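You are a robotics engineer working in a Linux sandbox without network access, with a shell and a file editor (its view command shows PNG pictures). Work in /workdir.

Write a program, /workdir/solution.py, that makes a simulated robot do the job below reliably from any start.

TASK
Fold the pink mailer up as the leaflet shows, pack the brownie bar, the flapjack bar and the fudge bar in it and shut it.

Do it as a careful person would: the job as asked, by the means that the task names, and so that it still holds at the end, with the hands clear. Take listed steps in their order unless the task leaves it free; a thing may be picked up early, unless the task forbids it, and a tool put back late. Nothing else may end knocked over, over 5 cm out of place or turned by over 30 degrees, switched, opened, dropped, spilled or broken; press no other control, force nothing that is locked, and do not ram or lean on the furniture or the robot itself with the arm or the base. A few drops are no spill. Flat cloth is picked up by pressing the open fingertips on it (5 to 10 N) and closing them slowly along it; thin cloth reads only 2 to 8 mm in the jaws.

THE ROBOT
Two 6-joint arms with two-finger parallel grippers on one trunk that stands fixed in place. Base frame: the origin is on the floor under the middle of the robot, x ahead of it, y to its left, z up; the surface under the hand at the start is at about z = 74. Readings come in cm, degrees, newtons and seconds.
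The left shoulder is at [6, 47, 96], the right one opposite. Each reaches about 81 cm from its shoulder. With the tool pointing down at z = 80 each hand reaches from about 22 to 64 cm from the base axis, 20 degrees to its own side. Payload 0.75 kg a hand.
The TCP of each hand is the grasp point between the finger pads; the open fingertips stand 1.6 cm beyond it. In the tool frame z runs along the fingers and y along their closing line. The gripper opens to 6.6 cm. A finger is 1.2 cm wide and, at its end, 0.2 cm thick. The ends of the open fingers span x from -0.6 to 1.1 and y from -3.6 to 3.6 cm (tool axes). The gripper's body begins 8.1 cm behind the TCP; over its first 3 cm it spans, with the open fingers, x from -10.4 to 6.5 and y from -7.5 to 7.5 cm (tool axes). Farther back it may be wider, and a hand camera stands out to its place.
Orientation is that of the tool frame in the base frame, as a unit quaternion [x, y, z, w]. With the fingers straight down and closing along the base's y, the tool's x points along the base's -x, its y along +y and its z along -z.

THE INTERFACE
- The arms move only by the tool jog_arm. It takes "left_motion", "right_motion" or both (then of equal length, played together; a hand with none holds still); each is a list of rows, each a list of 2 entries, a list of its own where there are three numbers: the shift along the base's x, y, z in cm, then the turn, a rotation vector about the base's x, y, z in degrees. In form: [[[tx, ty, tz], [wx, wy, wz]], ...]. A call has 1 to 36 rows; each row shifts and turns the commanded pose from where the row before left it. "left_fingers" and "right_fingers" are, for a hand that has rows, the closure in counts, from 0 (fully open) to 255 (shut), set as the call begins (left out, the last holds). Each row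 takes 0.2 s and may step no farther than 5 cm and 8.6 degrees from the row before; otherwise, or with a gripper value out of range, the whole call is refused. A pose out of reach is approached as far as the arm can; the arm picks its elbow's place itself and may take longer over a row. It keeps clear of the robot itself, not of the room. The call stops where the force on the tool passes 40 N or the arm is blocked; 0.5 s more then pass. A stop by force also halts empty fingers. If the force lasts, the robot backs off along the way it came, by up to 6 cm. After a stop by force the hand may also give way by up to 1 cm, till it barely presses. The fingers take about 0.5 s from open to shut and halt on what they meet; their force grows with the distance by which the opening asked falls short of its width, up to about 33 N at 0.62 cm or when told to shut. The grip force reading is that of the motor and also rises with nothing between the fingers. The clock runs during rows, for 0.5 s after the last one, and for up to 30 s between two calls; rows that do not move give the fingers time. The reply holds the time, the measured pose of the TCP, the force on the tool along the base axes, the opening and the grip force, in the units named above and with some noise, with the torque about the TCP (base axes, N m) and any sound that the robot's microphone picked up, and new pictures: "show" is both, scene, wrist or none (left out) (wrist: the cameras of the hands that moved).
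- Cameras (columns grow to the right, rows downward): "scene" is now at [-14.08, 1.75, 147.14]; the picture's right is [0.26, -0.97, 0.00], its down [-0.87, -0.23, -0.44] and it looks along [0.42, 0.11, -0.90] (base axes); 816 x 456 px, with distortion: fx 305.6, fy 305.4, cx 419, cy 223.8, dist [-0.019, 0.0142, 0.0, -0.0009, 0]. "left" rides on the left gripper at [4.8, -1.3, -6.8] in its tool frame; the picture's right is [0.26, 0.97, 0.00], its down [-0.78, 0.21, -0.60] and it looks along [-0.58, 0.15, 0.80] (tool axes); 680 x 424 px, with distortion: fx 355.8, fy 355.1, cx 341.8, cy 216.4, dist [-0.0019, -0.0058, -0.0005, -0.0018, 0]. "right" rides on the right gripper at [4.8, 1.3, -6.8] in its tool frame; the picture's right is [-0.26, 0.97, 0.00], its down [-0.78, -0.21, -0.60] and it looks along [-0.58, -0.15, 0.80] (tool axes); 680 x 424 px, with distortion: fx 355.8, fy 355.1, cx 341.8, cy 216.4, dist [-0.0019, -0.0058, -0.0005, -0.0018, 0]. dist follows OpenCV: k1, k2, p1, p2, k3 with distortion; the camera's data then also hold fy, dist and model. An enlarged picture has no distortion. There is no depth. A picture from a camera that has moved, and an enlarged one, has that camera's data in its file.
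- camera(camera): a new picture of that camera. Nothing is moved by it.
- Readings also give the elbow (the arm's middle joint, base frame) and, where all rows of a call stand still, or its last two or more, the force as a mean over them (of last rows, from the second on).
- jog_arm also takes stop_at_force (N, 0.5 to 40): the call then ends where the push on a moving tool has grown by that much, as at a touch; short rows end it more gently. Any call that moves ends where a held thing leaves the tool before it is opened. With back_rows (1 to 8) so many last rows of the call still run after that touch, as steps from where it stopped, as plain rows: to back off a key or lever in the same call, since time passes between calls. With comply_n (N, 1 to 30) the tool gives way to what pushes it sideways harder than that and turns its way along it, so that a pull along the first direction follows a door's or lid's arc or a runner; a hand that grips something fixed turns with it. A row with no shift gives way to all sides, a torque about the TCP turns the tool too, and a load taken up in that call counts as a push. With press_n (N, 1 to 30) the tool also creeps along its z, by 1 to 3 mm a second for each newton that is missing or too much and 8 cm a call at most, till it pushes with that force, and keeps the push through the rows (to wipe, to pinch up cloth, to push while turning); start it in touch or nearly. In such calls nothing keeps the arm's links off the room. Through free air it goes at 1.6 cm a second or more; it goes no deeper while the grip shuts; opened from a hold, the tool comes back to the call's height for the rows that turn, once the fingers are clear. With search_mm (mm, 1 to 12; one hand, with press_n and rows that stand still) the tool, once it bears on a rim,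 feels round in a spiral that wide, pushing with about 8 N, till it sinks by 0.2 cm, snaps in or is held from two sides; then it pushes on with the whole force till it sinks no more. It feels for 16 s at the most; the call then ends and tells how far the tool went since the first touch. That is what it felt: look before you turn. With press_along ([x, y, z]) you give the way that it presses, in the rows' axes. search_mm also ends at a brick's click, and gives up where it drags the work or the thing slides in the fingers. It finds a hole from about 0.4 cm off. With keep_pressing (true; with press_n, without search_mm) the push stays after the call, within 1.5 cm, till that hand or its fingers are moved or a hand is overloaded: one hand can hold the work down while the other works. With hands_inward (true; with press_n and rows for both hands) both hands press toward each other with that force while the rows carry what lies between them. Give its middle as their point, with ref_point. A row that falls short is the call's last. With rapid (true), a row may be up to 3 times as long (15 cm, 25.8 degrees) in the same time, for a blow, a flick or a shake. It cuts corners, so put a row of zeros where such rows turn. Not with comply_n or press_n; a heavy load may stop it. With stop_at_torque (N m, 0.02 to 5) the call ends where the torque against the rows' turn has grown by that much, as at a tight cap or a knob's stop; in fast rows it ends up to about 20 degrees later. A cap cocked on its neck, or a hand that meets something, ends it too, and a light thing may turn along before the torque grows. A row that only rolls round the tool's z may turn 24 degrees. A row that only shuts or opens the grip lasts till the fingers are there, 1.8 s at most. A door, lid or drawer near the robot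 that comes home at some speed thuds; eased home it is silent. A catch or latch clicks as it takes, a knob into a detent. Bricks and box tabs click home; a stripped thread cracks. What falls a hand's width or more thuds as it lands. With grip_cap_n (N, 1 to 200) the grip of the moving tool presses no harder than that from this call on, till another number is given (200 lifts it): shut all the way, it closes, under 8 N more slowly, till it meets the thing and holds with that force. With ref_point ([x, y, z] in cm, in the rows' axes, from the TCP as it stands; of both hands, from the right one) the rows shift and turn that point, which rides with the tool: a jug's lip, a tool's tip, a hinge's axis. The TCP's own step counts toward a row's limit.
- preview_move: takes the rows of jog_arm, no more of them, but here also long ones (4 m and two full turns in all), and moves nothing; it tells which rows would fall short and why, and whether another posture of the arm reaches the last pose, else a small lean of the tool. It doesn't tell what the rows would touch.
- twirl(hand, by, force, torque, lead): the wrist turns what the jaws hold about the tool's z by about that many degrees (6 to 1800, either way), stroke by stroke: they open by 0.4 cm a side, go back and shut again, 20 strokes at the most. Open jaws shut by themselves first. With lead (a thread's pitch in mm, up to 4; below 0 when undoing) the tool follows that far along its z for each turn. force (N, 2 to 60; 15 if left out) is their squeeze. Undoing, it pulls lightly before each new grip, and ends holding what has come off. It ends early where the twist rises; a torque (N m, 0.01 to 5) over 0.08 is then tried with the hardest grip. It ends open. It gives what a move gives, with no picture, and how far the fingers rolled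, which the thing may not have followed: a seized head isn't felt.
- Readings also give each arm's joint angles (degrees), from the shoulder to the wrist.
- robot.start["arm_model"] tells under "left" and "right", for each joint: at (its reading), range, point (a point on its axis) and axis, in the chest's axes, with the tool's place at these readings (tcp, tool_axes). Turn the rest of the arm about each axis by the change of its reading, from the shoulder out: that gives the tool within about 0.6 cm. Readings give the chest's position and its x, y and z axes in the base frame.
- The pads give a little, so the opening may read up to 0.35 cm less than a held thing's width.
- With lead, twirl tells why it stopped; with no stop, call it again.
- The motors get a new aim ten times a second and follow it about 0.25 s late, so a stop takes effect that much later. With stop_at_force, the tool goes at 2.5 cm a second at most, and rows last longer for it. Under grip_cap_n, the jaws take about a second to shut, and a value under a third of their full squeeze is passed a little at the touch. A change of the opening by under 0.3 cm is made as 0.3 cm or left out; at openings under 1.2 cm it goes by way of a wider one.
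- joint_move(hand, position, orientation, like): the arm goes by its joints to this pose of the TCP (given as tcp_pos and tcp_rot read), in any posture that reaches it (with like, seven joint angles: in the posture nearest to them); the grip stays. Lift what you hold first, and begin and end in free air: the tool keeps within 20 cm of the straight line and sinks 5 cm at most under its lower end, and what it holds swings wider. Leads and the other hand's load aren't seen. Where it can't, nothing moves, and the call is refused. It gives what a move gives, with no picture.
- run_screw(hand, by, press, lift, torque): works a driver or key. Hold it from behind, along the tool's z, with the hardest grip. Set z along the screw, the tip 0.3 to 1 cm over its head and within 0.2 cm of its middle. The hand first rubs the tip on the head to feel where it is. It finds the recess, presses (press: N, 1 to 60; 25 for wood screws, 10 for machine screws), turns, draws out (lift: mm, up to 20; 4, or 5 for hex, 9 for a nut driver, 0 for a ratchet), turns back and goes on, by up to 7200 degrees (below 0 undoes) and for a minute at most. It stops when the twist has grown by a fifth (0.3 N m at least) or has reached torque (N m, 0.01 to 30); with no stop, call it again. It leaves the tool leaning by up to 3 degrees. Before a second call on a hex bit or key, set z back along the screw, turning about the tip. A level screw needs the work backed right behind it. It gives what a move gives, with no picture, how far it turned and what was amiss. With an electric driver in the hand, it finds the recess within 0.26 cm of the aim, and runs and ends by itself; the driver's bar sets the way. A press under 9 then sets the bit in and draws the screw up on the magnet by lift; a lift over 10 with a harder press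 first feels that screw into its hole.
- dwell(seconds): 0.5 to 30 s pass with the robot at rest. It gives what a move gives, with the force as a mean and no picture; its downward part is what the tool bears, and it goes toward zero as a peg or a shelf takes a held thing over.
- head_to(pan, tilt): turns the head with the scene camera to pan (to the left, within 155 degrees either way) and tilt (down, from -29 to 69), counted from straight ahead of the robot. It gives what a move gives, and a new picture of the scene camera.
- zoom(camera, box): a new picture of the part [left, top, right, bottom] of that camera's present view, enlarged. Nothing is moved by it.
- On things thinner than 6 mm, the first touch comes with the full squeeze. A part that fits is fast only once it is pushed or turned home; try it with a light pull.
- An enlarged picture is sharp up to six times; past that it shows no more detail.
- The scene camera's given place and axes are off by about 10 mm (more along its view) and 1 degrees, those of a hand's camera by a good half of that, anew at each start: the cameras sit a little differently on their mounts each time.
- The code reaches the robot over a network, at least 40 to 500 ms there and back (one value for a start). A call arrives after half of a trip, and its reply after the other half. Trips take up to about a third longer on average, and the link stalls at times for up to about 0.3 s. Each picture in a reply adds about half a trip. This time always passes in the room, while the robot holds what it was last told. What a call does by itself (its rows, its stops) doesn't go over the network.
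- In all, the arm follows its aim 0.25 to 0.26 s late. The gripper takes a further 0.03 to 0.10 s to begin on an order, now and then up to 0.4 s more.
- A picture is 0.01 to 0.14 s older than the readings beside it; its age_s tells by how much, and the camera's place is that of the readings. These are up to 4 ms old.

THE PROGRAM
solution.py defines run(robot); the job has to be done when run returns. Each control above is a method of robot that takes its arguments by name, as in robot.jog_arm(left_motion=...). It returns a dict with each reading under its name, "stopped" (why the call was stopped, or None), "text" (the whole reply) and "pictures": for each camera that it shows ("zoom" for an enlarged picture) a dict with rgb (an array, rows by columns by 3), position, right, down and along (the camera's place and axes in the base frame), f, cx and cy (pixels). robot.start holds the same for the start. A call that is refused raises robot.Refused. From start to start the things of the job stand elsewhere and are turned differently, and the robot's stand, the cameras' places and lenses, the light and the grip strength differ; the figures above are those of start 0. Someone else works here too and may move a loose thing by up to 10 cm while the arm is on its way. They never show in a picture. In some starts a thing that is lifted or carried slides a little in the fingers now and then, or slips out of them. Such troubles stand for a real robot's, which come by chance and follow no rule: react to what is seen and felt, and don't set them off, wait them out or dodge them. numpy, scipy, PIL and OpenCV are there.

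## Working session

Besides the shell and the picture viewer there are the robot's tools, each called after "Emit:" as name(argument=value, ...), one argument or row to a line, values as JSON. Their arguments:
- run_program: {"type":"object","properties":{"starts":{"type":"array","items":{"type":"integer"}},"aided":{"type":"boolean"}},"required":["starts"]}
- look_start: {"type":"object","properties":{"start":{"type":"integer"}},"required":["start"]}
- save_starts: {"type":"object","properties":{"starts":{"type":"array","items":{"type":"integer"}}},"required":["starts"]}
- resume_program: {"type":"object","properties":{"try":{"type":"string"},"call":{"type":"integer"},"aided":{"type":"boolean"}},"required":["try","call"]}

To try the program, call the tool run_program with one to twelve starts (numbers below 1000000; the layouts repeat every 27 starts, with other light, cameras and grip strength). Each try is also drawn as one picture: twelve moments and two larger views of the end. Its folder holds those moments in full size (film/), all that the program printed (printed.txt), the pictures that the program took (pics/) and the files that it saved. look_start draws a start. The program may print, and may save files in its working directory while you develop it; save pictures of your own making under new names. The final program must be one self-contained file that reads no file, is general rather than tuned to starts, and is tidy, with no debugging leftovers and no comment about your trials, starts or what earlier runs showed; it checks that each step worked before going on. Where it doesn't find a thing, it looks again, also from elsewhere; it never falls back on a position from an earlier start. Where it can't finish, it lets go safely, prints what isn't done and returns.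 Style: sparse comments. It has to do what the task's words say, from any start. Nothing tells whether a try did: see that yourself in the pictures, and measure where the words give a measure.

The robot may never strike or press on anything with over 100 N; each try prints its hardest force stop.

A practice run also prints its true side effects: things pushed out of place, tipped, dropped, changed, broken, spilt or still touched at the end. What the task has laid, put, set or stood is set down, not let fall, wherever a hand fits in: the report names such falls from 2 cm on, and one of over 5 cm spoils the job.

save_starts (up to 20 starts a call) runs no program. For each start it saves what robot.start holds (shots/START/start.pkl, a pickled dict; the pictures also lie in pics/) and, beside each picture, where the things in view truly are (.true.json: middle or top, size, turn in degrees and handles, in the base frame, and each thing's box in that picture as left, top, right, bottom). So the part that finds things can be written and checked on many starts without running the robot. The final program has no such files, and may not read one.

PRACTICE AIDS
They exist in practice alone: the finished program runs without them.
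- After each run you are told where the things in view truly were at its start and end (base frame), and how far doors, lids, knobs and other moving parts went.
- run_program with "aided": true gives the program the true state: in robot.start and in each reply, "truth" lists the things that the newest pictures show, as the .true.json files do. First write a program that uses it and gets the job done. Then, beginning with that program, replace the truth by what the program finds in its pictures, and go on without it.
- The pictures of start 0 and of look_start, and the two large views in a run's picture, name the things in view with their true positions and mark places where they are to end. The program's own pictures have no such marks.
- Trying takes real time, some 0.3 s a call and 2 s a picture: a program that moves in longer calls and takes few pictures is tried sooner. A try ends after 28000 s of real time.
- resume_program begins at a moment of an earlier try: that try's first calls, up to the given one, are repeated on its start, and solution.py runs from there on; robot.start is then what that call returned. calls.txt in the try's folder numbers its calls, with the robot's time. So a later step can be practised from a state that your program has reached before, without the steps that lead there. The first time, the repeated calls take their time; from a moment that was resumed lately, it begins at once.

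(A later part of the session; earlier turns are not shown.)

```bash
cd /workdir; cat dev/p3_motion.py dev/p4_survey.py
```

```text
# ---------------------------------------------------------------- moving

ARM_SPREAD = vec(1.5, 1.5, 2.0, 4.0, 3.0, 4.0, 0.3, 0.3, 0.3, 0.4, 0.4, 0.4)
GIVE = vec(0.7, 0.2, 0.19, 0.7, 0.38, 2.0)
REACH = 59.8
PARK = vec(16, -28, 120)


class Pose:
    """A place and axes for the fingertips, and the force with which they are to push there."""

    def __init__(self, at, axes, push=(0, 0, 0)):
        self.at, self.axes, self.push = np.asarray(at, float), axes, np.asarray(push, float)

    def toward(self, other, share):
        return Pose(self.at + share * (other.at - self.at), turn(share * turn_of(other.axes @ self.axes.T)) @ self.axes,
                    self.push + share * (other.push - self.push))

    def shifted(self, by, push=(0, 0, 0)):
        return Pose(self.at + by, self.axes, push)

    def distance(self, other):
        return np.linalg.norm(other.at - self.at) + np.linalg.norm(turn_of(other.axes @ self.axes.T)) / 10

    def rows_to(self, other, step):
        return int(np.ceil(max(np.linalg.norm(other.at - self.at) / step, np.linalg.norm(other.push - self.push) / 4,
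                               np.linalg.norm(turn_of(other.axes @ self.axes.T)) / min(3 * step + 1, 6.5), 0.1)))


class Arm:
    """One arm. Its poses are those of the point between the ends of the fingers, as they truly lie.

    errors holds the joints' offsets, a shift of the shoulder and a turn of the camera on its mount.
    """

    def __init__(self, hand, start):
        self.hand, self.side = hand, SIDE[hand]
        self.errors = self.calibrated = np.zeros(12)
        self.lag = np.c_[np.zeros(6), vec(0, 0.15, 0.15, 0, 0, 0), vec(0.35, 0.55, 0.35, 0.15, 0.15, 0.2)]
        self.lag_spread = np.array([np.diag([0.2, 0.04, 0.15]) ** 2] * 6)
        self.travel = 0.0
        self.mount = None
        self.read(start)
        self.settle()

    def read(self, reply):
        if self.hand + '_tcp_pos' in reply:
            self.tcp = vec(*reply[self.hand + '_tcp_pos']), Rotation.from_quat(reply[self.hand + '_tcp_rot']).as_matrix()
            self.joints = inverse(self.hand, *self.tcp, np.delete(reply[self.hand + '_joint angles'], 2))
            self.width = reply[self.hand + '_grip_width']
            self.squeeze = reply[self.hand + '_grip_force']
            self.force = vec(*reply[self.hand + '_contact_force'])

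    def settle(self):
        """Takes the measured pose as the commanded one."""
        self.aim, self.wanted, self.drag, self.push = self.tcp, self.joints, np.zeros(6), np.zeros(3)

    def pose_at(self, joints, errors=None):
        errors = self.errors if errors is None else errors
        p, R = forward(self.hand, joints + errors[:6])[:2]
        return p + R @ TIP + errors[6:9], R

    def stretch(self, pose):
        """How far from the shoulder the wrist has to be."""
        return np.linalg.norm(pose.at - self.errors[6:9] - pose.axes @ (TIP + vec(0, 0, HAND)) - vec(6, 47 * self.side, 96))

    def joints_for(self, pose, near):
        if self.stretch(pose) > REACH:
            raise Trouble(f'the {self.hand} hand does not reach {pose.at.round(1)}')
        p = pose.at - self.errors[6:9] - pose.axes @ TIP
        return inverse(self.hand, p, pose.axes, near + self.errors[:6]) - self.errors[:6]

    def posture_for(self, path):
        """The room that the wrist's joints have along a path, and the joint angles for its first pose that give the most."""
        def room(joints):
            least = 12
            for a, b in zip(path, path[1:] + path[-1:]):
                for share in np.linspace(0, 1, a.rows_to(b, 3) + 1):
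                    q = joints = self.joints_for(a.toward(b, share), joints)
                    least = min(least, 172 - abs(q[3]), 172 - abs(q[5]), 2 * abs(q[4] + self.errors[4]) - 20, 122 - q[4], 101 + q[4])
            return least + 2 * (joints[4] * self.wanted[4] > 0)

        true = self.joints_for(path[0], self.wanted) + self.errors[:6]
        flipped = true * vec(1, 1, 1, 1, -1, 1) + vec(0, 0, 0, 180, 0, 180)
        return max(((room(q), q) for q in wrap(np.array([true, flipped]) - self.errors[:6])), key=lambda choice: choice[0])

    def lens_at(self, joints, errors=None):
        errors = self.errors if errors is None else errors
        p, R = self.pose_at(joints, errors)
        R = R @ turn(errors[9:])
        return self.mount.placed(p + R @ (self.mount.position - TIP), R @ self.mount.axes)

    @property
    def pose(self):
        return Pose(*self.pose_at(self.joints))

    @property
    def goal(self):
        return Pose(*self.pose_at(self.wanted), self.push)

    @property
    def parked(self):
        return np.abs(self.wanted[:3] - PARK).max() < 3

    def lag_causes(self, joints):
        """What a joint trails its command by: something of its own, the weight on it and friction."""
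        return np.c_[np.ones(6), weight_torque(self.hand, joints), -self.drag]

    def learn_lag(self):
        """Improves the estimate of the lag from where a move through free air has ended."""
        causes = self.lag_causes(self.wanted)
        miss = self.joints - inverse(self.hand, *self.aim, self.wanted) - (causes * self.lag).sum(1)
        self.lag_spread[:, 0, 0] += min(0.0006 * self.travel, 0.02)
        self.travel = 0.0
        for j, cause in enumerate(causes):
            noise = (0.08 if j < 3 else 0.15) + 0.5 * (abs(self.drag[j]) < 1)
            gain = self.lag_spread[j] @ cause / (cause @ self.lag_spread[j] @ cause + noise ** 2)
            self.lag[j] += gain * np.clip(miss[j], -1, 1)
            self.lag_spread[j] -= np.outer(gain, cause @ self.lag_spread[j])

    def row(self, pose):
        """The row that leads on to this pose, with a lead in each joint that makes up for its lag."""
        joints = self.joints_for(pose, self.wanted)
        self.drag = np.clip(self.drag + (joints - self.wanted) / 0.12, -1, 1)
        self.travel += np.abs(joints - self.wanted).max()
        points, axes = forward(self.hand, joints)[2:]
        torque = (np.cross(pose.at - points, pose.push / 100) * axes).sum(1)
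        aim = forward(self.hand, joints - (self.lag_causes(joints) * self.lag).sum(1) + GIVE * torque)[:2]
        row = [(aim[0] - self.aim[0]).tolist(), turn_of(aim[1] @ self.aim[1].T).tolist()]
        self.aim, self.wanted, self.push = aim, joints, pose.push
        return row


def closure(width):
    return int(round(np.clip(255 * (1 - width / OPEN), 0, 255)))


class Rig:
    """The robot with both arms."""

    def __init__(self, robot):
        self.robot = robot
        self.arms = {hand: Arm(hand, robot.start) for hand in SIDE}
        self.clicks = 0

    def call(self, name, **arguments):
        reply = getattr(self.robot, name)(**arguments)
        for arm in self.arms.values():
            arm.read(reply)
        self.clicks += str(reply.get('heard')).count('click')
        return reply

    def jump(self, arm, joints):
        """Goes by the joints, after which the commanded pose is known exactly. A refused way is tried in two parts."""
        p, R = forward(arm.hand, joints)[:2]
        try:
            reply = self.call('joint_move', hand=arm.hand, position=p.tolist(), orientation=Rotation.from_matrix(R).as_quat().tolist(),
                              like=np.insert(joints, 2, 0).tolist())
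        except self.robot.Refused as refusal:
            print('   !! refused', arm.hand, arm.wanted.round(), joints.round())
            if np.abs(joints - arm.wanted).max() < 25:
                raise Trouble(str(refusal))
            self.jump(arm, 0.45 * arm.wanted + 0.55 * joints)
            return self.jump(arm, joints)
        if reply['stopped']:
            for each in self.arms.values():
                if each is arm or not each.parked:
                    each.settle()
            raise Trouble(reply['stopped'])
        arm.aim, arm.wanted, arm.drag, arm.push = (p, R), joints, np.zeros(6), np.zeros(3)

    def park(self, arm):
        if not arm.parked:
            self.jump(arm, np.r_[PARK, arm.wanted[3:]])

    def park_both(self):
        for arm in self.arms.values():
            self.park(arm)

    def go(self, arm, path):
        """Goes to where a path begins. Where the wrist has to turn far, it does so out at the side."""
        joints = arm.posture_for(path)[1]
        if np.abs(joints - arm.wanted)[3:].max() > 60:
            self.park(arm)
            self.jump(arm, np.r_[PARK, joints[3:]])
        self.jump(arm, joints)

    def regain(self, goals):
        """Takes up these poses again after a stop, which has reset what both hands are told."""
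        for arm, goal in goals.items():
            arm.row(goal.shifted(np.zeros(3)))
            self.jump(arm, inverse(arm.hand, *arm.aim, arm.wanted))
        self.move({arm: [goal] for arm, goal in goals.items()})

    def move(self, paths, step=3.0, widths=None, rest=0, free=False, show=None, holding=False, **options):
        """Leads each arm through its list of poses; the lists are of one length and played together."""
        poses = {arm: [] for arm in paths}
        last = {arm: arm.goal for arm in paths}
        for leg in zip(*paths.values()):
            leg = dict(zip(paths, leg))
            n = max(last[arm].rows_to(leg[arm], step) for arm in paths)
            for arm in paths:
                poses[arm] += [last[arm].toward(leg[arm], (k + 1) / n) for k in range(n)]
            last = leg
        for arm in paths:
            poses[arm] += [last[arm]] * rest
        fingers = {arm.hand + '_fingers': closure(width) for arm, width in (widths or {}).items()}
        first, count = 0, len(next(iter(poses.values())))
        while first < count:
            rows = {arm.hand + '_motion': [arm.row(pose) for pose in poses[arm][first:first + 36]] for arm in paths}
            pictures = {'show': show} if show and first + 36 >= count else {}
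            try:
                reply = self.call('jog_arm', **rows, **fingers, **pictures, **options)
            except self.robot.Refused as refusal:
                reply = {'stopped': str(refusal)}
            if reply['stopped'] or any('out of reach' in key for key in reply):
                idle = {arm: arm.goal for arm in self.arms.values() if arm not in paths and not arm.parked and reply['stopped']}
                for arm in (*paths, *idle):
                    arm.settle()
                if holding or 'left the tool' not in (reply['stopped'] or ''):
                    raise Trouble(reply['stopped'] or 'a hand fell short of its goal')
                first += min(range(min(36, count - first)), key=lambda k: sum(arm.pose.distance(poses[arm][first + k]) for arm in paths))
                self.regain({arm: poses[arm][first] for arm in paths} | idle)
            else:
                first += 36
        for arm in paths if free else ():
            arm.learn_lag()
        return reply


# ---------------------------------------------------------------- finding things

FIRST_VIEWS = ((3, 14, 18, 0, 10, -25), (4, 14, 11, 8, 20, 10), (8, 16, 9, 0, 5, 60))
CLOSE_VIEWS = ((6, 12, 8, -15, 0, -60), (8, 26, 8, 20, 50, -110), (16, 13, 8, 15, 0, -90), (7, 22, 8, -10, 55, 30),
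               (14, 12, 8, 10, 0, 75), (23, 18, 8, -25, 55, 135))
SCENE_SPREAD = vec(1, 1, 1.5, 1, 1, 1)
DRIFT_SPREAD = vec(0.06, 0.06, 0.06, 0.15, 0.15, 0.15)


def leaning(x, y, roll=0):
    """Tool axes with the wrist leaning by x away from the robot and by y to the left."""
    return rx(-y) @ ry(x) @ rz(roll) @ DOWN


class Bench(Rig):
    """The robot and what it knows of the table."""

    def __init__(self, robot):
        super().__init__(robot)
        self.mailer = Mailer(32, 0, 0)
        self.seen_folds = self.mailer.folds
        self.scene, self.scene_error = None, np.zeros(6)
        self.views, self.lays = [], []

    def find_mounts(self, pictures):
        for arm in self.arms.values():
            picture, (p, R) = Picture(pictures[arm.hand]), arm.tcp
            arm.mount = fit_mount(picture, picture.lens.placed((picture.lens.position - p) @ R, R.T @ picture.lens.axes))[0]

    def overview(self, pan=0):
        """A picture of the whole table with the arms out of the way."""
        self.park_both()
        picture = Picture(self.call('head_to', pan=pan, tilt=48)['pictures']['scene'])
        self.scene = picture.lens
        picture.lens = picture.lens.nudged(self.scene_error)
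        return picture

    def mailer_view(self):
        """An enlarged picture of the mailer from the head's camera."""
        pixels, size = self.scene.nudged(self.scene_error).project(np.concatenate(list(self.mailer.outlines().values()))), vec(816, 456)
        half = size * np.clip(((np.ptp(pixels, axis=0) / 2 + 14) / size).max(), 0.1, 0.5)
        middle = np.clip((pixels.min(0) + pixels.max(0)) / 2, half, size - half)
        picture = Picture(self.call('zoom', camera='scene', box=np.r_[middle - half, middle + half].round().tolist())['pictures']['zoom'])
        picture.lens = picture.lens.nudged(self.scene_error)
        return picture

    def find_mailer(self, shapes=({},)):
        """Searches the whole table for the mailer in one of these shapes."""
        for pan in (0, 25, -25):
            picture = self.overview(pan)
            found = [search_mailer(picture, self.mailer.changed(folds=shape), range(-90, 91, 5)) for shape in shapes]
            found = [place_mailer(picture, mailer, (3, 1.8, 0.8))[0] for score, mailer in found if score > 0.4]
            if found:
                self.mailer = max(found, key=Likeness(picture, 2))
                return self.overview() if pan else picture
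        raise Trouble('the mailer is not to be seen')

    def align_scene(self):
        """Brings the scene camera into line with the hands, by the flat blank that both have seen."""
        self.park_both()
        self.scene_error = np.zeros(6)
        picture = self.mailer_view()
        self.scene_error, counts = fit_rims([picture], lambda x: [(picture.lens.nudged(x), self.mailer)], self.scene_error,
                                            lambda x: x / SCENE_SPREAD, (4, 2.5, 1.4, 0.7, 0.35, 0.2))
        print('   scene', self.scene_error, counts)

    def survey(self, names=(), guesses=()):
        """Finds the mailer's place and the folds named from the head's camera. The guesses are other shapes that it may have."""
        self.park_both()
        shapes = [self.mailer.folds, *(self.mailer.folds | guess for guess in guesses), self.seen_folds]
        fits = []
        while len(fits) < 2 and all(doubt > 0.3 for doubt, _ in fits):
            if fits:
                self.find_mailer(shapes)
            picture = self.mailer_view()
            mailer = place_mailer(picture, self.mailer, (3, 1.5, 0.7))[0]
            mailer = max([mailer] + [mailer.changed(folds=shape) for shape in shapes], key=Likeness(picture, 4))
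            standing = ['back'] if mailer.folds['back'] > 20 and 'back' not in names else []
            self.mailer, (good, bad) = place_mailer(picture, match_folds(picture, mailer, [*standing, *names]), (0.5, 0.25))
            report(self, picture, [*standing, *names], good, bad)
            fits.append(((bad + 10) / (good + 1), self.mailer))
        doubt, self.mailer = min(fits, key=lambda fit: fit[0])
        if doubt > 0.6:
            raise Trouble('the mailer does not look as it should')
        self.seen_folds = self.mailer.folds

    def check_place(self):
        picture = self.mailer_view()
        good, bad = agreement(picture, picture.lens, self.mailer, 1.0)
        print('   place', good, bad)
        if bad > 0.4 * good + 5:
            raise Trouble('the mailer has moved')

    def calibrate(self, stances, reaches):
        """Finds the arms' errors and the flat blank's exact place from all the hands' pictures of it."""
        arms, views, lays = list(self.arms.values()), list(self.views), self.lays + [self.mailer]
        for n in range(len(stances)):
            paths = {}
            for k, arm in enumerate(arms):
                x, y, z, pitch, lean, roll = stances[n - k]
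                at = vec(max(self.mailer.x + x, 33), np.clip(self.mailer.y, -5, 5) + arm.side * y, TABLE + z)
                paths[arm] = [Pose(at + vec(0, arm.side * k, 2 * k), leaning(pitch, arm.side * lean, arm.side * roll)) for k in (1.5, 0)]
                self.go(arm, paths[arm])
            reply = self.move(paths, rest=1, free=True, show='wrist')
            views += [(k, len(lays) - 1, arm.joints, Picture(reply['pictures'][arm.hand])) for k, arm in enumerate(arms)]

        def model(x):
            return [(arms[k].lens_at(joints, x[12 * k:12 * k + 12]), lays[n].changed(x[24 + 3 * n:])) for k, n, joints, _ in views]

        spread = np.r_[ARM_SPREAD, ARM_SPREAD, [2.5, 2.5, 3] * len(lays)]
        x = np.r_[arms[0].calibrated, arms[1].calibrated, [0, 0, 0] * len(lays)]
        x, (good, bad) = fit_rims([view[3] for view in views], model, x, lambda x: x / spread, reaches)
        print('   calib', x, good, bad, [tuple(agreement(v[3], *m).astype(int).tolist()) for v, m in zip(views, model(x))])
        if good < 100 or bad > 0.2 * good:
            raise Trouble("the hands' pictures of the blank do not agree")
        self.views, self.lays = views, [lay.changed(x[24 + 3 * n:]) for n, lay in enumerate(lays)]
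        self.mailer = self.lays[-1]
        for k, arm in enumerate(arms):
            arm.errors = arm.calibrated = x[12 * k:12 * k + 12]
        self.align_scene()

    def look(self, reply, moved=0.3, folds=()):
        """Corrects the mailer's place and the folds named by the hands' pictures."""
        arms = [arm for arm in self.arms.values() if arm.hand in reply['pictures'] and arm.width > 5]
        pictures = [Picture(reply['pictures'][arm.hand]) for arm in arms]
        n = 6 * len(arms)

        def mailer(x):
            return self.mailer.changed(x[n:n + 3], {name: self.mailer.folds[name] + a for name, a in zip(folds, x[n + 3:])})

        def errors(x, k):
            return arms[k].calibrated + np.r_[np.zeros(6), x[6 * k:6 * k + 6]]

        def model(x):
            folded = mailer(x)
            return [(arm.lens_at(arm.joints, errors(x, k)), folded) for k, arm in enumerate(arms)]

        spread = np.r_[np.tile(DRIFT_SPREAD, len(arms)), moved, moved, 3 * moved, [15] * len(folds)]
        x, (good, bad) = fit_rims(pictures, model, np.zeros(len(spread)), lambda x: x / spread, (2.5, 1.4, 0.7, 0.35, 0.15))
        for arm, picture, (lens, m) in zip(arms, pictures, model(x)): draw(picture, lens, m, 'fit_' + arm.hand)
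        print('   look', x[n:n + 3], (int(good), int(bad)), {k: round(float(mailer(x).folds[k]), 1) for k in folds}, vec(mailer(x).x, mailer(x).y, mailer(x).yaw))
        if bad > good + 5:
            raise Trouble('the mailer is not where it was')
        for k, arm in enumerate(arms):
            arm.errors = errors(x, k)
        self.mailer = mailer(x)
```

```bash
cd /workdir; cat dev/p5_fold.py dev/p6_walls.py
```

```text
# ---------------------------------------------------------------- handling card

EX, EY, UP = np.eye(3)
FINGER = 0.16
PRY_TRIES = ((-1.3, 0.3), (-1.6, 0.25), (-1.0, 0.35), (-2.0, 0.3), (-1.3, 0.15), (-0.6, 0.4), (-1.5, 0.5), (-2.4, 0.3))
DRAG_SPOTS = ((0, 20), (4, 20), (4, 13), (0, 13), (4, 7), (9, 13), (9, 7), (15, 7), (19, 12), (22, 7))
# Corners of the gripper's body, from the fingertips, in the tool's axes.
HULL = np.array([(x, s * y, z) for s in (1, -1) for x, y, z in ((2, 7.5, -8.9), (-2.5, 7.5, -8.9), (6.5, 2.9, -9.1), (-10.4, 2.1, -10.6),
                                                                 (-10.4, 2.1, -15))])


def awkwardness(arm, pose, reach):
    """How far a pose overstretches the arm or brings the hand's body near the table, the robot's plate or the leaflet."""
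    x, y, z = (pose.at + HULL @ pose.axes.T).T
    excess = vec(arm.stretch(pose) - reach, TABLE + 3 - z.min(), np.minimum(19.5 - x, 86 - z).max(), np.minimum(x - 55, 28 - np.abs(y)).max() / 10)
    return 3 * excess.clip(0).sum()


def swung(start, toward, angle):
    """The direction start, turned by this angle toward a direction square to it."""
    return start * cosd(angle) + toward * sind(angle)


class Folder(Bench):

    def at(self, point, axes, push=(0, 0, 0), mailer=None):
        mailer = mailer or self.mailer
        return Pose(mailer.to_base(point), mailer.axes @ axes, mailer.axes @ vec(*push))

    def finger_at(self, point, axes, which, width=OPEN, push=(0, 0, 0)):
        """The pose that brings the end of the finger on the side which to this point."""
        return self.at(point - axes[:, 1] * np.sign(axes[:, 1] @ which) * (width + FINGER) / 2, axes, push)

    def on_panel(self, name, point, axes, folds=None):
        """A pose that is given in the flat blank, carried along with a panel."""
        R, t = self.mailer.changed(folds=folds).frames()[name]
        return Pose(t + R @ vec(*point), R @ axes)

    def fold(self, angles):
        self.mailer = self.mailer.changed(folds=angles)

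    def backed_off(self, pose, by):
        """Poses that lead back along the fingers, and then away from the standing lid or the robot's plate."""
        back = pose.shifted(-by * pose.axes[:, 2])
        x, y, z = self.mailer.from_base(back.at)
        away = vec(-3, 0, 1) * (self.mailer.folds['back'] > 60 and x > -4 and z > 4) + vec(2, 0, 6) * (back.at[0] < 30 and z < 12)
        return [back, back.shifted(away)]

    def approach(self, paths, widths, off=5.0, show='wrist'):
        """Brings each hand along its fingers to where its path begins, and takes pictures there."""
        leads = {arm: self.backed_off(path[0], off)[::-1] + path[:1] for arm, path in paths.items()}
        for arm, path in paths.items():
            self.go(arm, leads[arm] + path[1:])
        return self.move({arm: lead[1:] for arm, lead in leads.items()}, widths=widths, rest=1, free=True, show=show, grip_cap_n=200)

    def withdraw(self, *arms, by=6.0, **options):
        return self.move({arm: [arm.goal.shifted(np.zeros(3)), *self.backed_off(arm.goal, by)] for arm in arms}, **options)

    def hovering(self, spots):
        return {arm: [self.at((*point, 2.5), axes)] for arm, (point, axes) in spots.items()}

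    def press(self, spots, force=12):
        """Presses each hand's shut fingers on its spot, given as a point and tool axes."""
        self.move({arm: [self.at((*point, 0.6), axes), self.at((*point, 0.1), axes), self.at((*point, 0.1), axes, -force * UP)]
                   for arm, (point, axes) in spots.items()}, step=0.5)

    def let_go(self, *arms, by=7.0):
        """Takes pressing fingers straight up off the card, then away."""
        lifted = {arm: arm.goal.shifted(1.5 * UP) for arm in arms}
        self.move({arm: [arm.goal.shifted(np.zeros(3)), pose, pose, *self.backed_off(pose, by)] for arm, pose in lifted.items()})

    def drag(self, target, spots):
        """Slides the mailer over the table under both hands' fingertips."""
        def poses(share, z, force=0):
            there = self.mailer.changed(share * self.mailer.way_to(target))
            return {arm: self.at((*point, z), axes, -force * UP, there) for arm, (point, axes) in spots.items()}

        def paths(*stages):
            return {arm: [stage[arm] for stage in stages] for arm in spots}

        self.approach(paths(poses(0, 2.5), poses(0, 0), poses(1, 0)), dict.fromkeys(spots, 0), show=None)
        self.press(spots, 10)
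        self.check_place()
        self.move(paths(*[poses(share, 0.1, 10) for share in np.linspace(0.2, 1, 5)]), step=1.2, rest=1)
        self.mailer = self.mailer.changed(self.mailer.way_to(target))
        self.let_go(*spots)

    def flat_spots(self, target):
        """The two spots on the flat blank that lie farthest apart and stay handy while it is dragged."""
        def choices(arm):
            for (x, y), lean in itertools.product(DRAG_SPOTS, (0, 10, 20)):
                spot = (x, y * arm.side), self.mailer.axes.T @ leaning(0, lean * arm.side)
                path = [self.at((*spot[0], 0), spot[1], mailer=mailer) for mailer in (self.mailer, target)]
                room = arm.posture_for(path)[0] if max(map(arm.stretch, path)) < REACH else 0
                cost = 5 * sum(awkwardness(arm, pose, 56) for pose in path) + 2 * max(10 - room, 0) + 0.1 * lean
                yield cost, np.array([pose.at - 9 * pose.axes[:, 2] for pose in path]), spot

        def cost(pair):
            apart = pair[0][1] - pair[1][1]
            return pair[0][0] + pair[1][0] + 10 * (21 - apart[:, 1]).clip(0).sum() - np.linalg.norm(apart, axis=1).sum()

        pair = min(itertools.product(*map(choices, self.arms.values())), key=cost)
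        return {arm: choice[2] for arm, choice in zip(self.arms.values(), pair)}

    def pry(self, arm, name, edge, out, axes, angle, enough):
        """Raises a flat panel a little: the jaws span it, close on its edge and roll about the inner finger."""
        def pose(a, width=OPEN, z=0.0, force=0):
            roll = turn(np.cross(out, UP) * a)
            return self.at(vec(*edge, z) - (OPEN - gap) * out + roll @ out * width / 2, roll @ axes, -force * UP)

        tilt, gap = PRY_TRIES[0]
        self.look(self.approach({arm: [pose(tilt, z=6), pose(angle)]}, {arm: OPEN}, 3), 1.0, [name])
        holds = 0
        for tilt, gap in PRY_TRIES:
            if self.mailer.folds[name] >= enough or holds >= 3:
                return
            self.look(self.move({arm: [pose(tilt, z=1.8)]}, step=1.5, rest=1, free=True, show='wrist'))
            self.move({arm: [pose(tilt, z=0.8)]}, step=0.5, rest=1, free=True)
            self.move({arm: [pose(tilt), pose(tilt, force=20)]}, step=0.4)
            self.move({arm: [pose(tilt, force=20)]}, widths={arm: OPEN - gap - 0.8}, grip_cap_n=8, rest=2)
            span = arm.width
            angles = np.r_[np.arange(tilt, 3, 0.7), 4, 6, np.linspace(10, angle, 4)]
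            self.move({arm: [pose(a, span, force=np.interp(a, (8, 20), (20, 12))) for a in angles]}, step=2)
            holds += arm.squeeze > 3 and arm.width > 5.9
            reply = self.move({arm: [pose(angles[-1], span), pose(angles[-1], span, 1.5), pose(tilt, z=7), pose(tilt, z=6)]},
                              widths={arm: OPEN}, grip_cap_n=200, rest=1, show='wrist')
            self.look(reply, 1.0, [name])
        if self.mailer.folds[name] < enough:
            raise Trouble(f'the {name} would not come off the table')

    def hem(self, arm, name, along, stages, holds, seconds=0):
        """Sweeps a flap round its crease with one finger and squeezes it flat, from where it springs back to square.

        A stage gives the finger's place beyond the crease, above it and along it, the hand's slant and its opening.
        """
        parent, pivot, axis, _ = PANELS[name]
        out = np.cross(UP, vec(*axis, 0))
        upright = self.mailer.folds[parent] if parent == 'lid' else 88

        def pose(beyond, above, place, slant, width):
            axes = tool_axes(-swung(out, along, slant), UP)
            axes = axes @ rz(180 * (axes[:, 0] @ along > 0))
            lean = np.interp(above * (beyond > 0) + 4 * (beyond <= 0), (0, 4), (self.mailer.folds[parent], upright))
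            finger = self.on_panel(parent, vec(*pivot, 0) + place * along + beyond * out + above * UP, axes, {parent: lean}).at
            square = self.mailer.changed(folds={parent: upright}).frames()[parent][0]
            return Pose(finger - square[:, 2] * (width + FINGER) / 2, square @ axes)

        def sweep():
            return [pose(*stage) for stage in stages]

        stages = [(stages[0][0], stages[0][1] + 4.6 * sind(min(self.mailer.folds[name], 0)), *stages[0][2:]), *stages[1:]]
        self.approach({arm: [sweep()[0].shifted(-4 * sweep()[0].axes[:, 2])] + sweep()} | self.hovering(holds),
                      {arm: stages[0][-1]} | dict.fromkeys(holds, 0), 4, None)
        if holds:
            self.press(holds, 15)
        for width, group in itertools.groupby(stages, lambda stage: stage[-1]):
            self.move({arm: [pose(*stage) for stage in group]}, widths={arm: width}, step=1.0, rest=1, free=width == stages[0][-1])
            if width < 1 and seconds:
                self.call('dwell', seconds=seconds)
        self.fold({name: 92})
        self.withdraw(arm, by=12, step=1.5)
        if holds:
            self.let_go(*holds)


# ---------------------------------------------------------------- the front and back walls

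def carried(pose, before, after, name):
    """Where a pose gets to that rides on a panel while the mailer changes."""
    (R0, t0), (R1, t1) = before.frames()[name], after.frames()[name]
    return Pose(t1 + R1 @ R0.T @ (pose.at - t0), R1 @ R0.T @ pose.axes)


EAR_SWEEP = {
    'back': ((3.6, -1.8, 7.8, 42, 4.6), (4, 0, 7.6, 41, 4.6), (3.7, 1.7, 7.5, 38, 4.6), (3, 3, 7.7, 34, 4.6), (1.8, 3.8, 8.5, 30, 4.6),
             (0, 3.9, 9.6, 25, 4.6), (0, 3.8, 9.6, 25, 3.8), (-1.8, 3.5, 10.6, 21, 3.8), (-1.8, 0.25, 10.6, 21, 0.3),
             (-1.8, 6.0, 11, 21, OPEN), (-1.8, 7.0, 11.2, 21, OPEN), (-1.8, 6.0, 11.2, 21, OPEN)),
    'front': ((3.6, -2.0, 7.8, 42, 4.6), (4, 0, 7.6, 42, 4.6), (3.7, 1.7, 7.5, 42, 4.6), (3, 3, 7.5, 42, 4.6), (1.8, 3.8, 7.6, 42, 4.6),
              (0, 3.9, 8.0, 42, 4.6), (0, 3.8, 8.0, 42, 3.8), (-2.0, 3.5, 8.6, 42, 3.8), (-2.0, 0.25, 8.6, 42, 0.3),
              (-2.0, 5.4, 10.5, 42, OPEN), (-2.0, 7.9, 11.3, 42, OPEN), (-2.0, 6.0, 11.3, 42, OPEN)),
}
# The outer finger's way at a side wall: Y, Z, the hand's lean and its opening.
SIDE_SCOOP = ((24.8, 2.5, 50), (23.5, 0.2, 50), (21.8, 0.2, 50), (21.2, 2.9, 52), (19.6, 5.6, 54), (16.5, 7.7, 55), (13.2, 8.3, 55),
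              (10.9, 8.3, 55), (9.7, 8.25, 52))
SIDE_CREASE = ((8, 8.2, 50), (7.4, 7.7, 48), (7.3, 7, 46), (7.3, 6.2, 46))
SIDE_LEAVE = ((7.8, 8.4, 46), (11, 11, 52), (18, 12, 58))
SIDE_RAISE = ((17.5, 3.2, 64, 4.6), (13, 3.3, 64, 4.6), (9.55, 4.3, 60, 4.6))
SIDE_CLOSE = ((9.6, 4.2, 42, 4.6), (9.7, 4.0, 24, 4.6), (9.7, 3.0, 14, 3.8), (9.7, 1.6, 5, 2.9), (9.75, 1.2, 0, 2.9),
              (9.75, 1.3, 0, 2.1), (11.2, 2.7, 0, 2.1), (9.8, 2.4, 0, 0.9))


def side_folds(arm):
    return [f'{arm.hand} {name}' for name in ('outer', 'top', 'inner')]


class Walls(Folder):

    def behind_back(self, angle, u, y, slant, tilt, width):
        """The left hand's lower finger behind the back wall, u from its crease, coming in from the side."""
        back = swung(EX, UP, angle - 90)
        point = vec(6.1, y, CARD / 2) + u * swung(EX, UP, angle) + 0.08 * back
        return self.finger_at(point, ry(-angle) @ rz(-slant) @ leaning(0, 90 + tilt), back, width)

    def raise_back(self, target):
        left, right = self.arms.values()
        self.pry(left, 'left wing', (18.6, 14.35), EY, DOWN, 28, 7)
        hold = (0.8, -3), leaning(0, -35)

        def scoop():
            return [self.finger_at(vec(18.6, y, z), leaning(0, 55), EY) for y, z in ((16.5, 2.5), (15.2, 0.25), (13.3, 0.25), (11, 0.35))]

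        def lift():
            return [self.behind_back(*stage, OPEN) for stage in ((3, 11.5, 10, 0, -33), (12, 9, 9.3, 5, -28), (20, 7.5, 8.6, 14, -22),
                                                                 (30, 5.8, 8.4, 26, -14))]

        closing = ((38, 5.0, 8.6, 30, -7, 4.4), (45, 4.9, 8.9, 30, -2, 2.2), (50, 4.9, 9.4, 30, 0, 1.0), (54, 4.9, 10.2, 30, 0, 0))

        def swing(grip, start, angles):
            # The pinched ear is tilted back so that the hand's body stays off the table.
            stages = [start.changed(start.way_to(target) * ramp(max(angles[:k + 1]), 58, 100),
                                    {'back': angle, 'left back ear': -28 * ramp(angle, 122, 148)}) for k, angle in enumerate(angles)]
            return [carried(grip, start, stage, 'left back ear').shifted(0.15 * UP) for stage in stages]

        there, home = list(np.linspace(54, 151, 17)), list(np.linspace(145, 88, 10))
        plan = scoop() + lift() + swing(self.behind_back(*closing[-1]), self.mailer.changed(folds={'back': 54}), there)
        reply = self.approach({left: plan, right: [self.at((*hold[0], 2.5), hold[1])]}, {left: OPEN, right: 0})
        self.look(reply, 0.6, ['left wing'])
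        self.press({right: hold}, 20)
        self.move({left: scoop()[1:] + lift()[:2]}, step=0.8, free=True)
        self.move({left: lift()[2:]}, step=1.0, free=True)
        for stage in closing:
            self.fold({'back': stage[0]})
            self.move({left: [self.behind_back(*stage)]}, step=1.0, widths={left: stage[-1]}, rest=1, free=stage[-1] > 0)
        poses = swing(left.pose, self.mailer, there + home)
        self.let_go(right)
        self.park(right)
        self.move({left: poses[:len(there)]}, step=1.2, free=True, rest=1)
        self.mailer = self.mailer.changed(self.mailer.way_to(target), {'back': 151})
        self.call('dwell', seconds=30)
        self.move({left: poses[len(there):]}, step=1.2, free=True)
        self.fold({'back': 90, 'right back ear': -10, 'left wing': 2})
        self.move({left: [left.goal]}, widths={left: 3})
        self.withdraw(left, by=9)

    def raise_front(self, most=164):
        left, right = self.arms.values()
        self.pry(left, 'front', (-12.4, 4), -EX, leaning(0, 0, -90), 26, 7)
        holds = {right: ((2.6, -12), leaning(-5, -35))}

        def pose(angle, radius=5.0):
            point = vec(-6.1, 3, CARD / 2) + radius * swung(-EX, UP, angle) + 0.1 * swung(-EX, UP, angle - 90)
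            return self.finger_at(point, leaning(-np.interp(angle, (20, 70), (25, 42)), 0, -90), -EX)

        def path():
            return [pose(18, 7.3), pose(2, 7), pose(2.3, 5.9), pose(12, 5.3)] + [pose(a) for a in np.linspace(25, most, 12)]

        self.look(self.approach({left: path()} | self.hovering(holds), {left: OPEN, right: 0}), 0.6, ['front', 'back'])
        self.press(holds, 20)
        self.move({left: path()[1:6]}, step=0.8)
        self.move({left: path()[6:]}, step=1.2, rest=1, free=True)
        self.fold({'front': 152})
        self.call('dwell', seconds=25)
        self.move({left: path()[:9:-1] + [pose(86, 6), pose(86, 10)]}, step=1.5)
        self.fold({'front': 94, 'left front ear': -30, 'right front ear': -30})
        self.withdraw(left)
        self.let_go(right)

    def outer_spots(self, *arms):
        return {arm: ((0, 14 * arm.side), leaning(0, 30 * arm.side)) for arm in arms}

    def turn_ear(self, arm, holder, end):
        holds = self.outer_spots(holder)
        self.hem(arm, f'{arm.hand} {end} ear', EX if end == 'back' else -EX, EAR_SWEEP[end], holds)

    def square_wall(self, arm, end):
        """Turns the front or back wall upright by its ear, which comes into line as well."""
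        path = [self.at((1.4 if end == 'back' else -1.6, 9.35 * arm.side, z), leaning(-33, 0)) for z in (7.5, 3.4)]
        self.approach({arm: path}, {arm: 4.4}, show=None)
        self.move({arm: path[1:]}, step=1.5, free=True)
        self.move({arm: path[1:]}, widths={arm: 0}, grip_cap_n=12, rest=7)
        upright = carried(arm.pose, self.mailer, self.mailer.changed(folds={end: 94}), f'{arm.hand} {end} ear')
        self.move({arm: [upright.shifted(np.zeros(3), -3 * UP)]}, step=0.5, rest=2)
        self.move({arm: [upright]}, widths={arm: 2.5}, grip_cap_n=200, rest=2)
        self.fold({end: 90, f'{arm.hand} {end} ear': 90})
        self.withdraw(arm, by=8)

    def beside(self, arm, y, z, lean, width=OPEN, push=0):
        """The pose with the outer finger at this place in a side wall's cross section."""
        x, back = np.interp(lean, (15, 42), (-1.8, -3.3)), np.interp(lean, (15, 42), (-18, -8))
        return self.finger_at(vec(x, y * arm.side, z), leaning(back, lean * arm.side), arm.side * EY, width, -push * UP)

    def floor_spot(self, arm):
        return {arm: ((-1.2, 5.0 * arm.side), leaning(-8, 10 * arm.side, 90 * arm.side))}

    def crease_side(self, arm, holder):
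        """Raises an outer wall against the ears and bends its top in, by a push close above the crease."""
        outer, top, inner = side_folds(arm)
        flat = self.mailer.folds[outer] + self.mailer.folds[top] < 15
        if flat:
            self.pry(arm, inner, (-1.5, 22.6 * arm.side), arm.side * EY, leaning(0, 0, 180), 29, 7.5)

        def poses(stages):
            return [self.beside(arm, *stage) for stage in stages]

        holds = self.floor_spot(holder)
        reply = self.approach({arm: poses(SIDE_SCOOP + SIDE_CREASE + SIDE_LEAVE)} | self.hovering(holds), {arm: OPEN, holder: 0}, 6)
        self.look(reply, 0.6, [inner] if flat else [])
        self.press(holds, 20)
        self.move({arm: poses(SIDE_SCOOP)}, step=0.9, free=True)
        self.fold({outer: 90, top: 20, inner: 20})
        self.move({arm: poses(SIDE_CREASE)}, step=0.4, rest=1)
        self.fold({outer: 45, top: 40, inner: 15})
        self.move({arm: poses(SIDE_LEAVE)}, step=1.5, free=True)
        self.withdraw(arm)
        self.let_go(holder, by=9)

    def close_side(self, arm, holder):
        """Rolls an inner wall down between the jaws and pushes its tabs into their slots."""
        outer, top, inner = side_folds(arm)

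        def poses(stages):
            return [self.beside(arm, *stage) for stage in stages]

        holds = self.floor_spot(holder)
        self.approach({arm: poses(SIDE_RAISE + SIDE_CLOSE)} | self.hovering(holds), {arm: SIDE_RAISE[0][3], holder: 0}, 6, None)
        self.press(holds, 20)
        self.move({arm: poses(SIDE_RAISE)}, step=1.2, free=True)
        if self.mailer.folds[outer] < 75:
            self.clicks = 0
        self.fold({outer: 90})
        for width, stages in itertools.groupby(SIDE_CLOSE, lambda stage: stage[3]):
            self.move({arm: poses(stages)}, widths={arm: width}, step=np.interp(width, (2.1, 2.9), (0.25, 0.8)))
            self.fold({top: 90, inner: 90})
        pinch = poses([(9.75, 2.4, 0, 0.6)])
        self.move({arm: pinch}, widths={arm: 0}, rest=5, grip_cap_n=14)
        if arm.width > 0.85:
            # A firm lift frees tabs that stick on the floor. For the push, the jaws have to slide on the outer wall again.
            self.move({arm: poses([(10, 3.4, 0, 0.6)]) + pinch}, widths={arm: 0}, step=0.25, grip_cap_n=26)
            self.move({arm: pinch}, widths={arm: 0}, rest=4, grip_cap_n=13)
        peek(self)
        for force in (8, 13, 18, 23, 28):
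            if self.clicks < 2 and 0.3 < arm.width < 0.85:
                self.move({arm: poses([(9.75, 1.9, 0, 0.6, force)])}, step=0.2)
        self.move({arm: [arm.pose]})
        self.move({arm: poses([(10.25, 2.4, 0, 1.6)])}, widths={arm: 1.6}, grip_cap_n=200)
        self.move({arm: poses([(12, 3, 0)])}, widths={arm: OPEN})
        self.withdraw(arm, by=9)
        self.let_go(holder, by=9)
```

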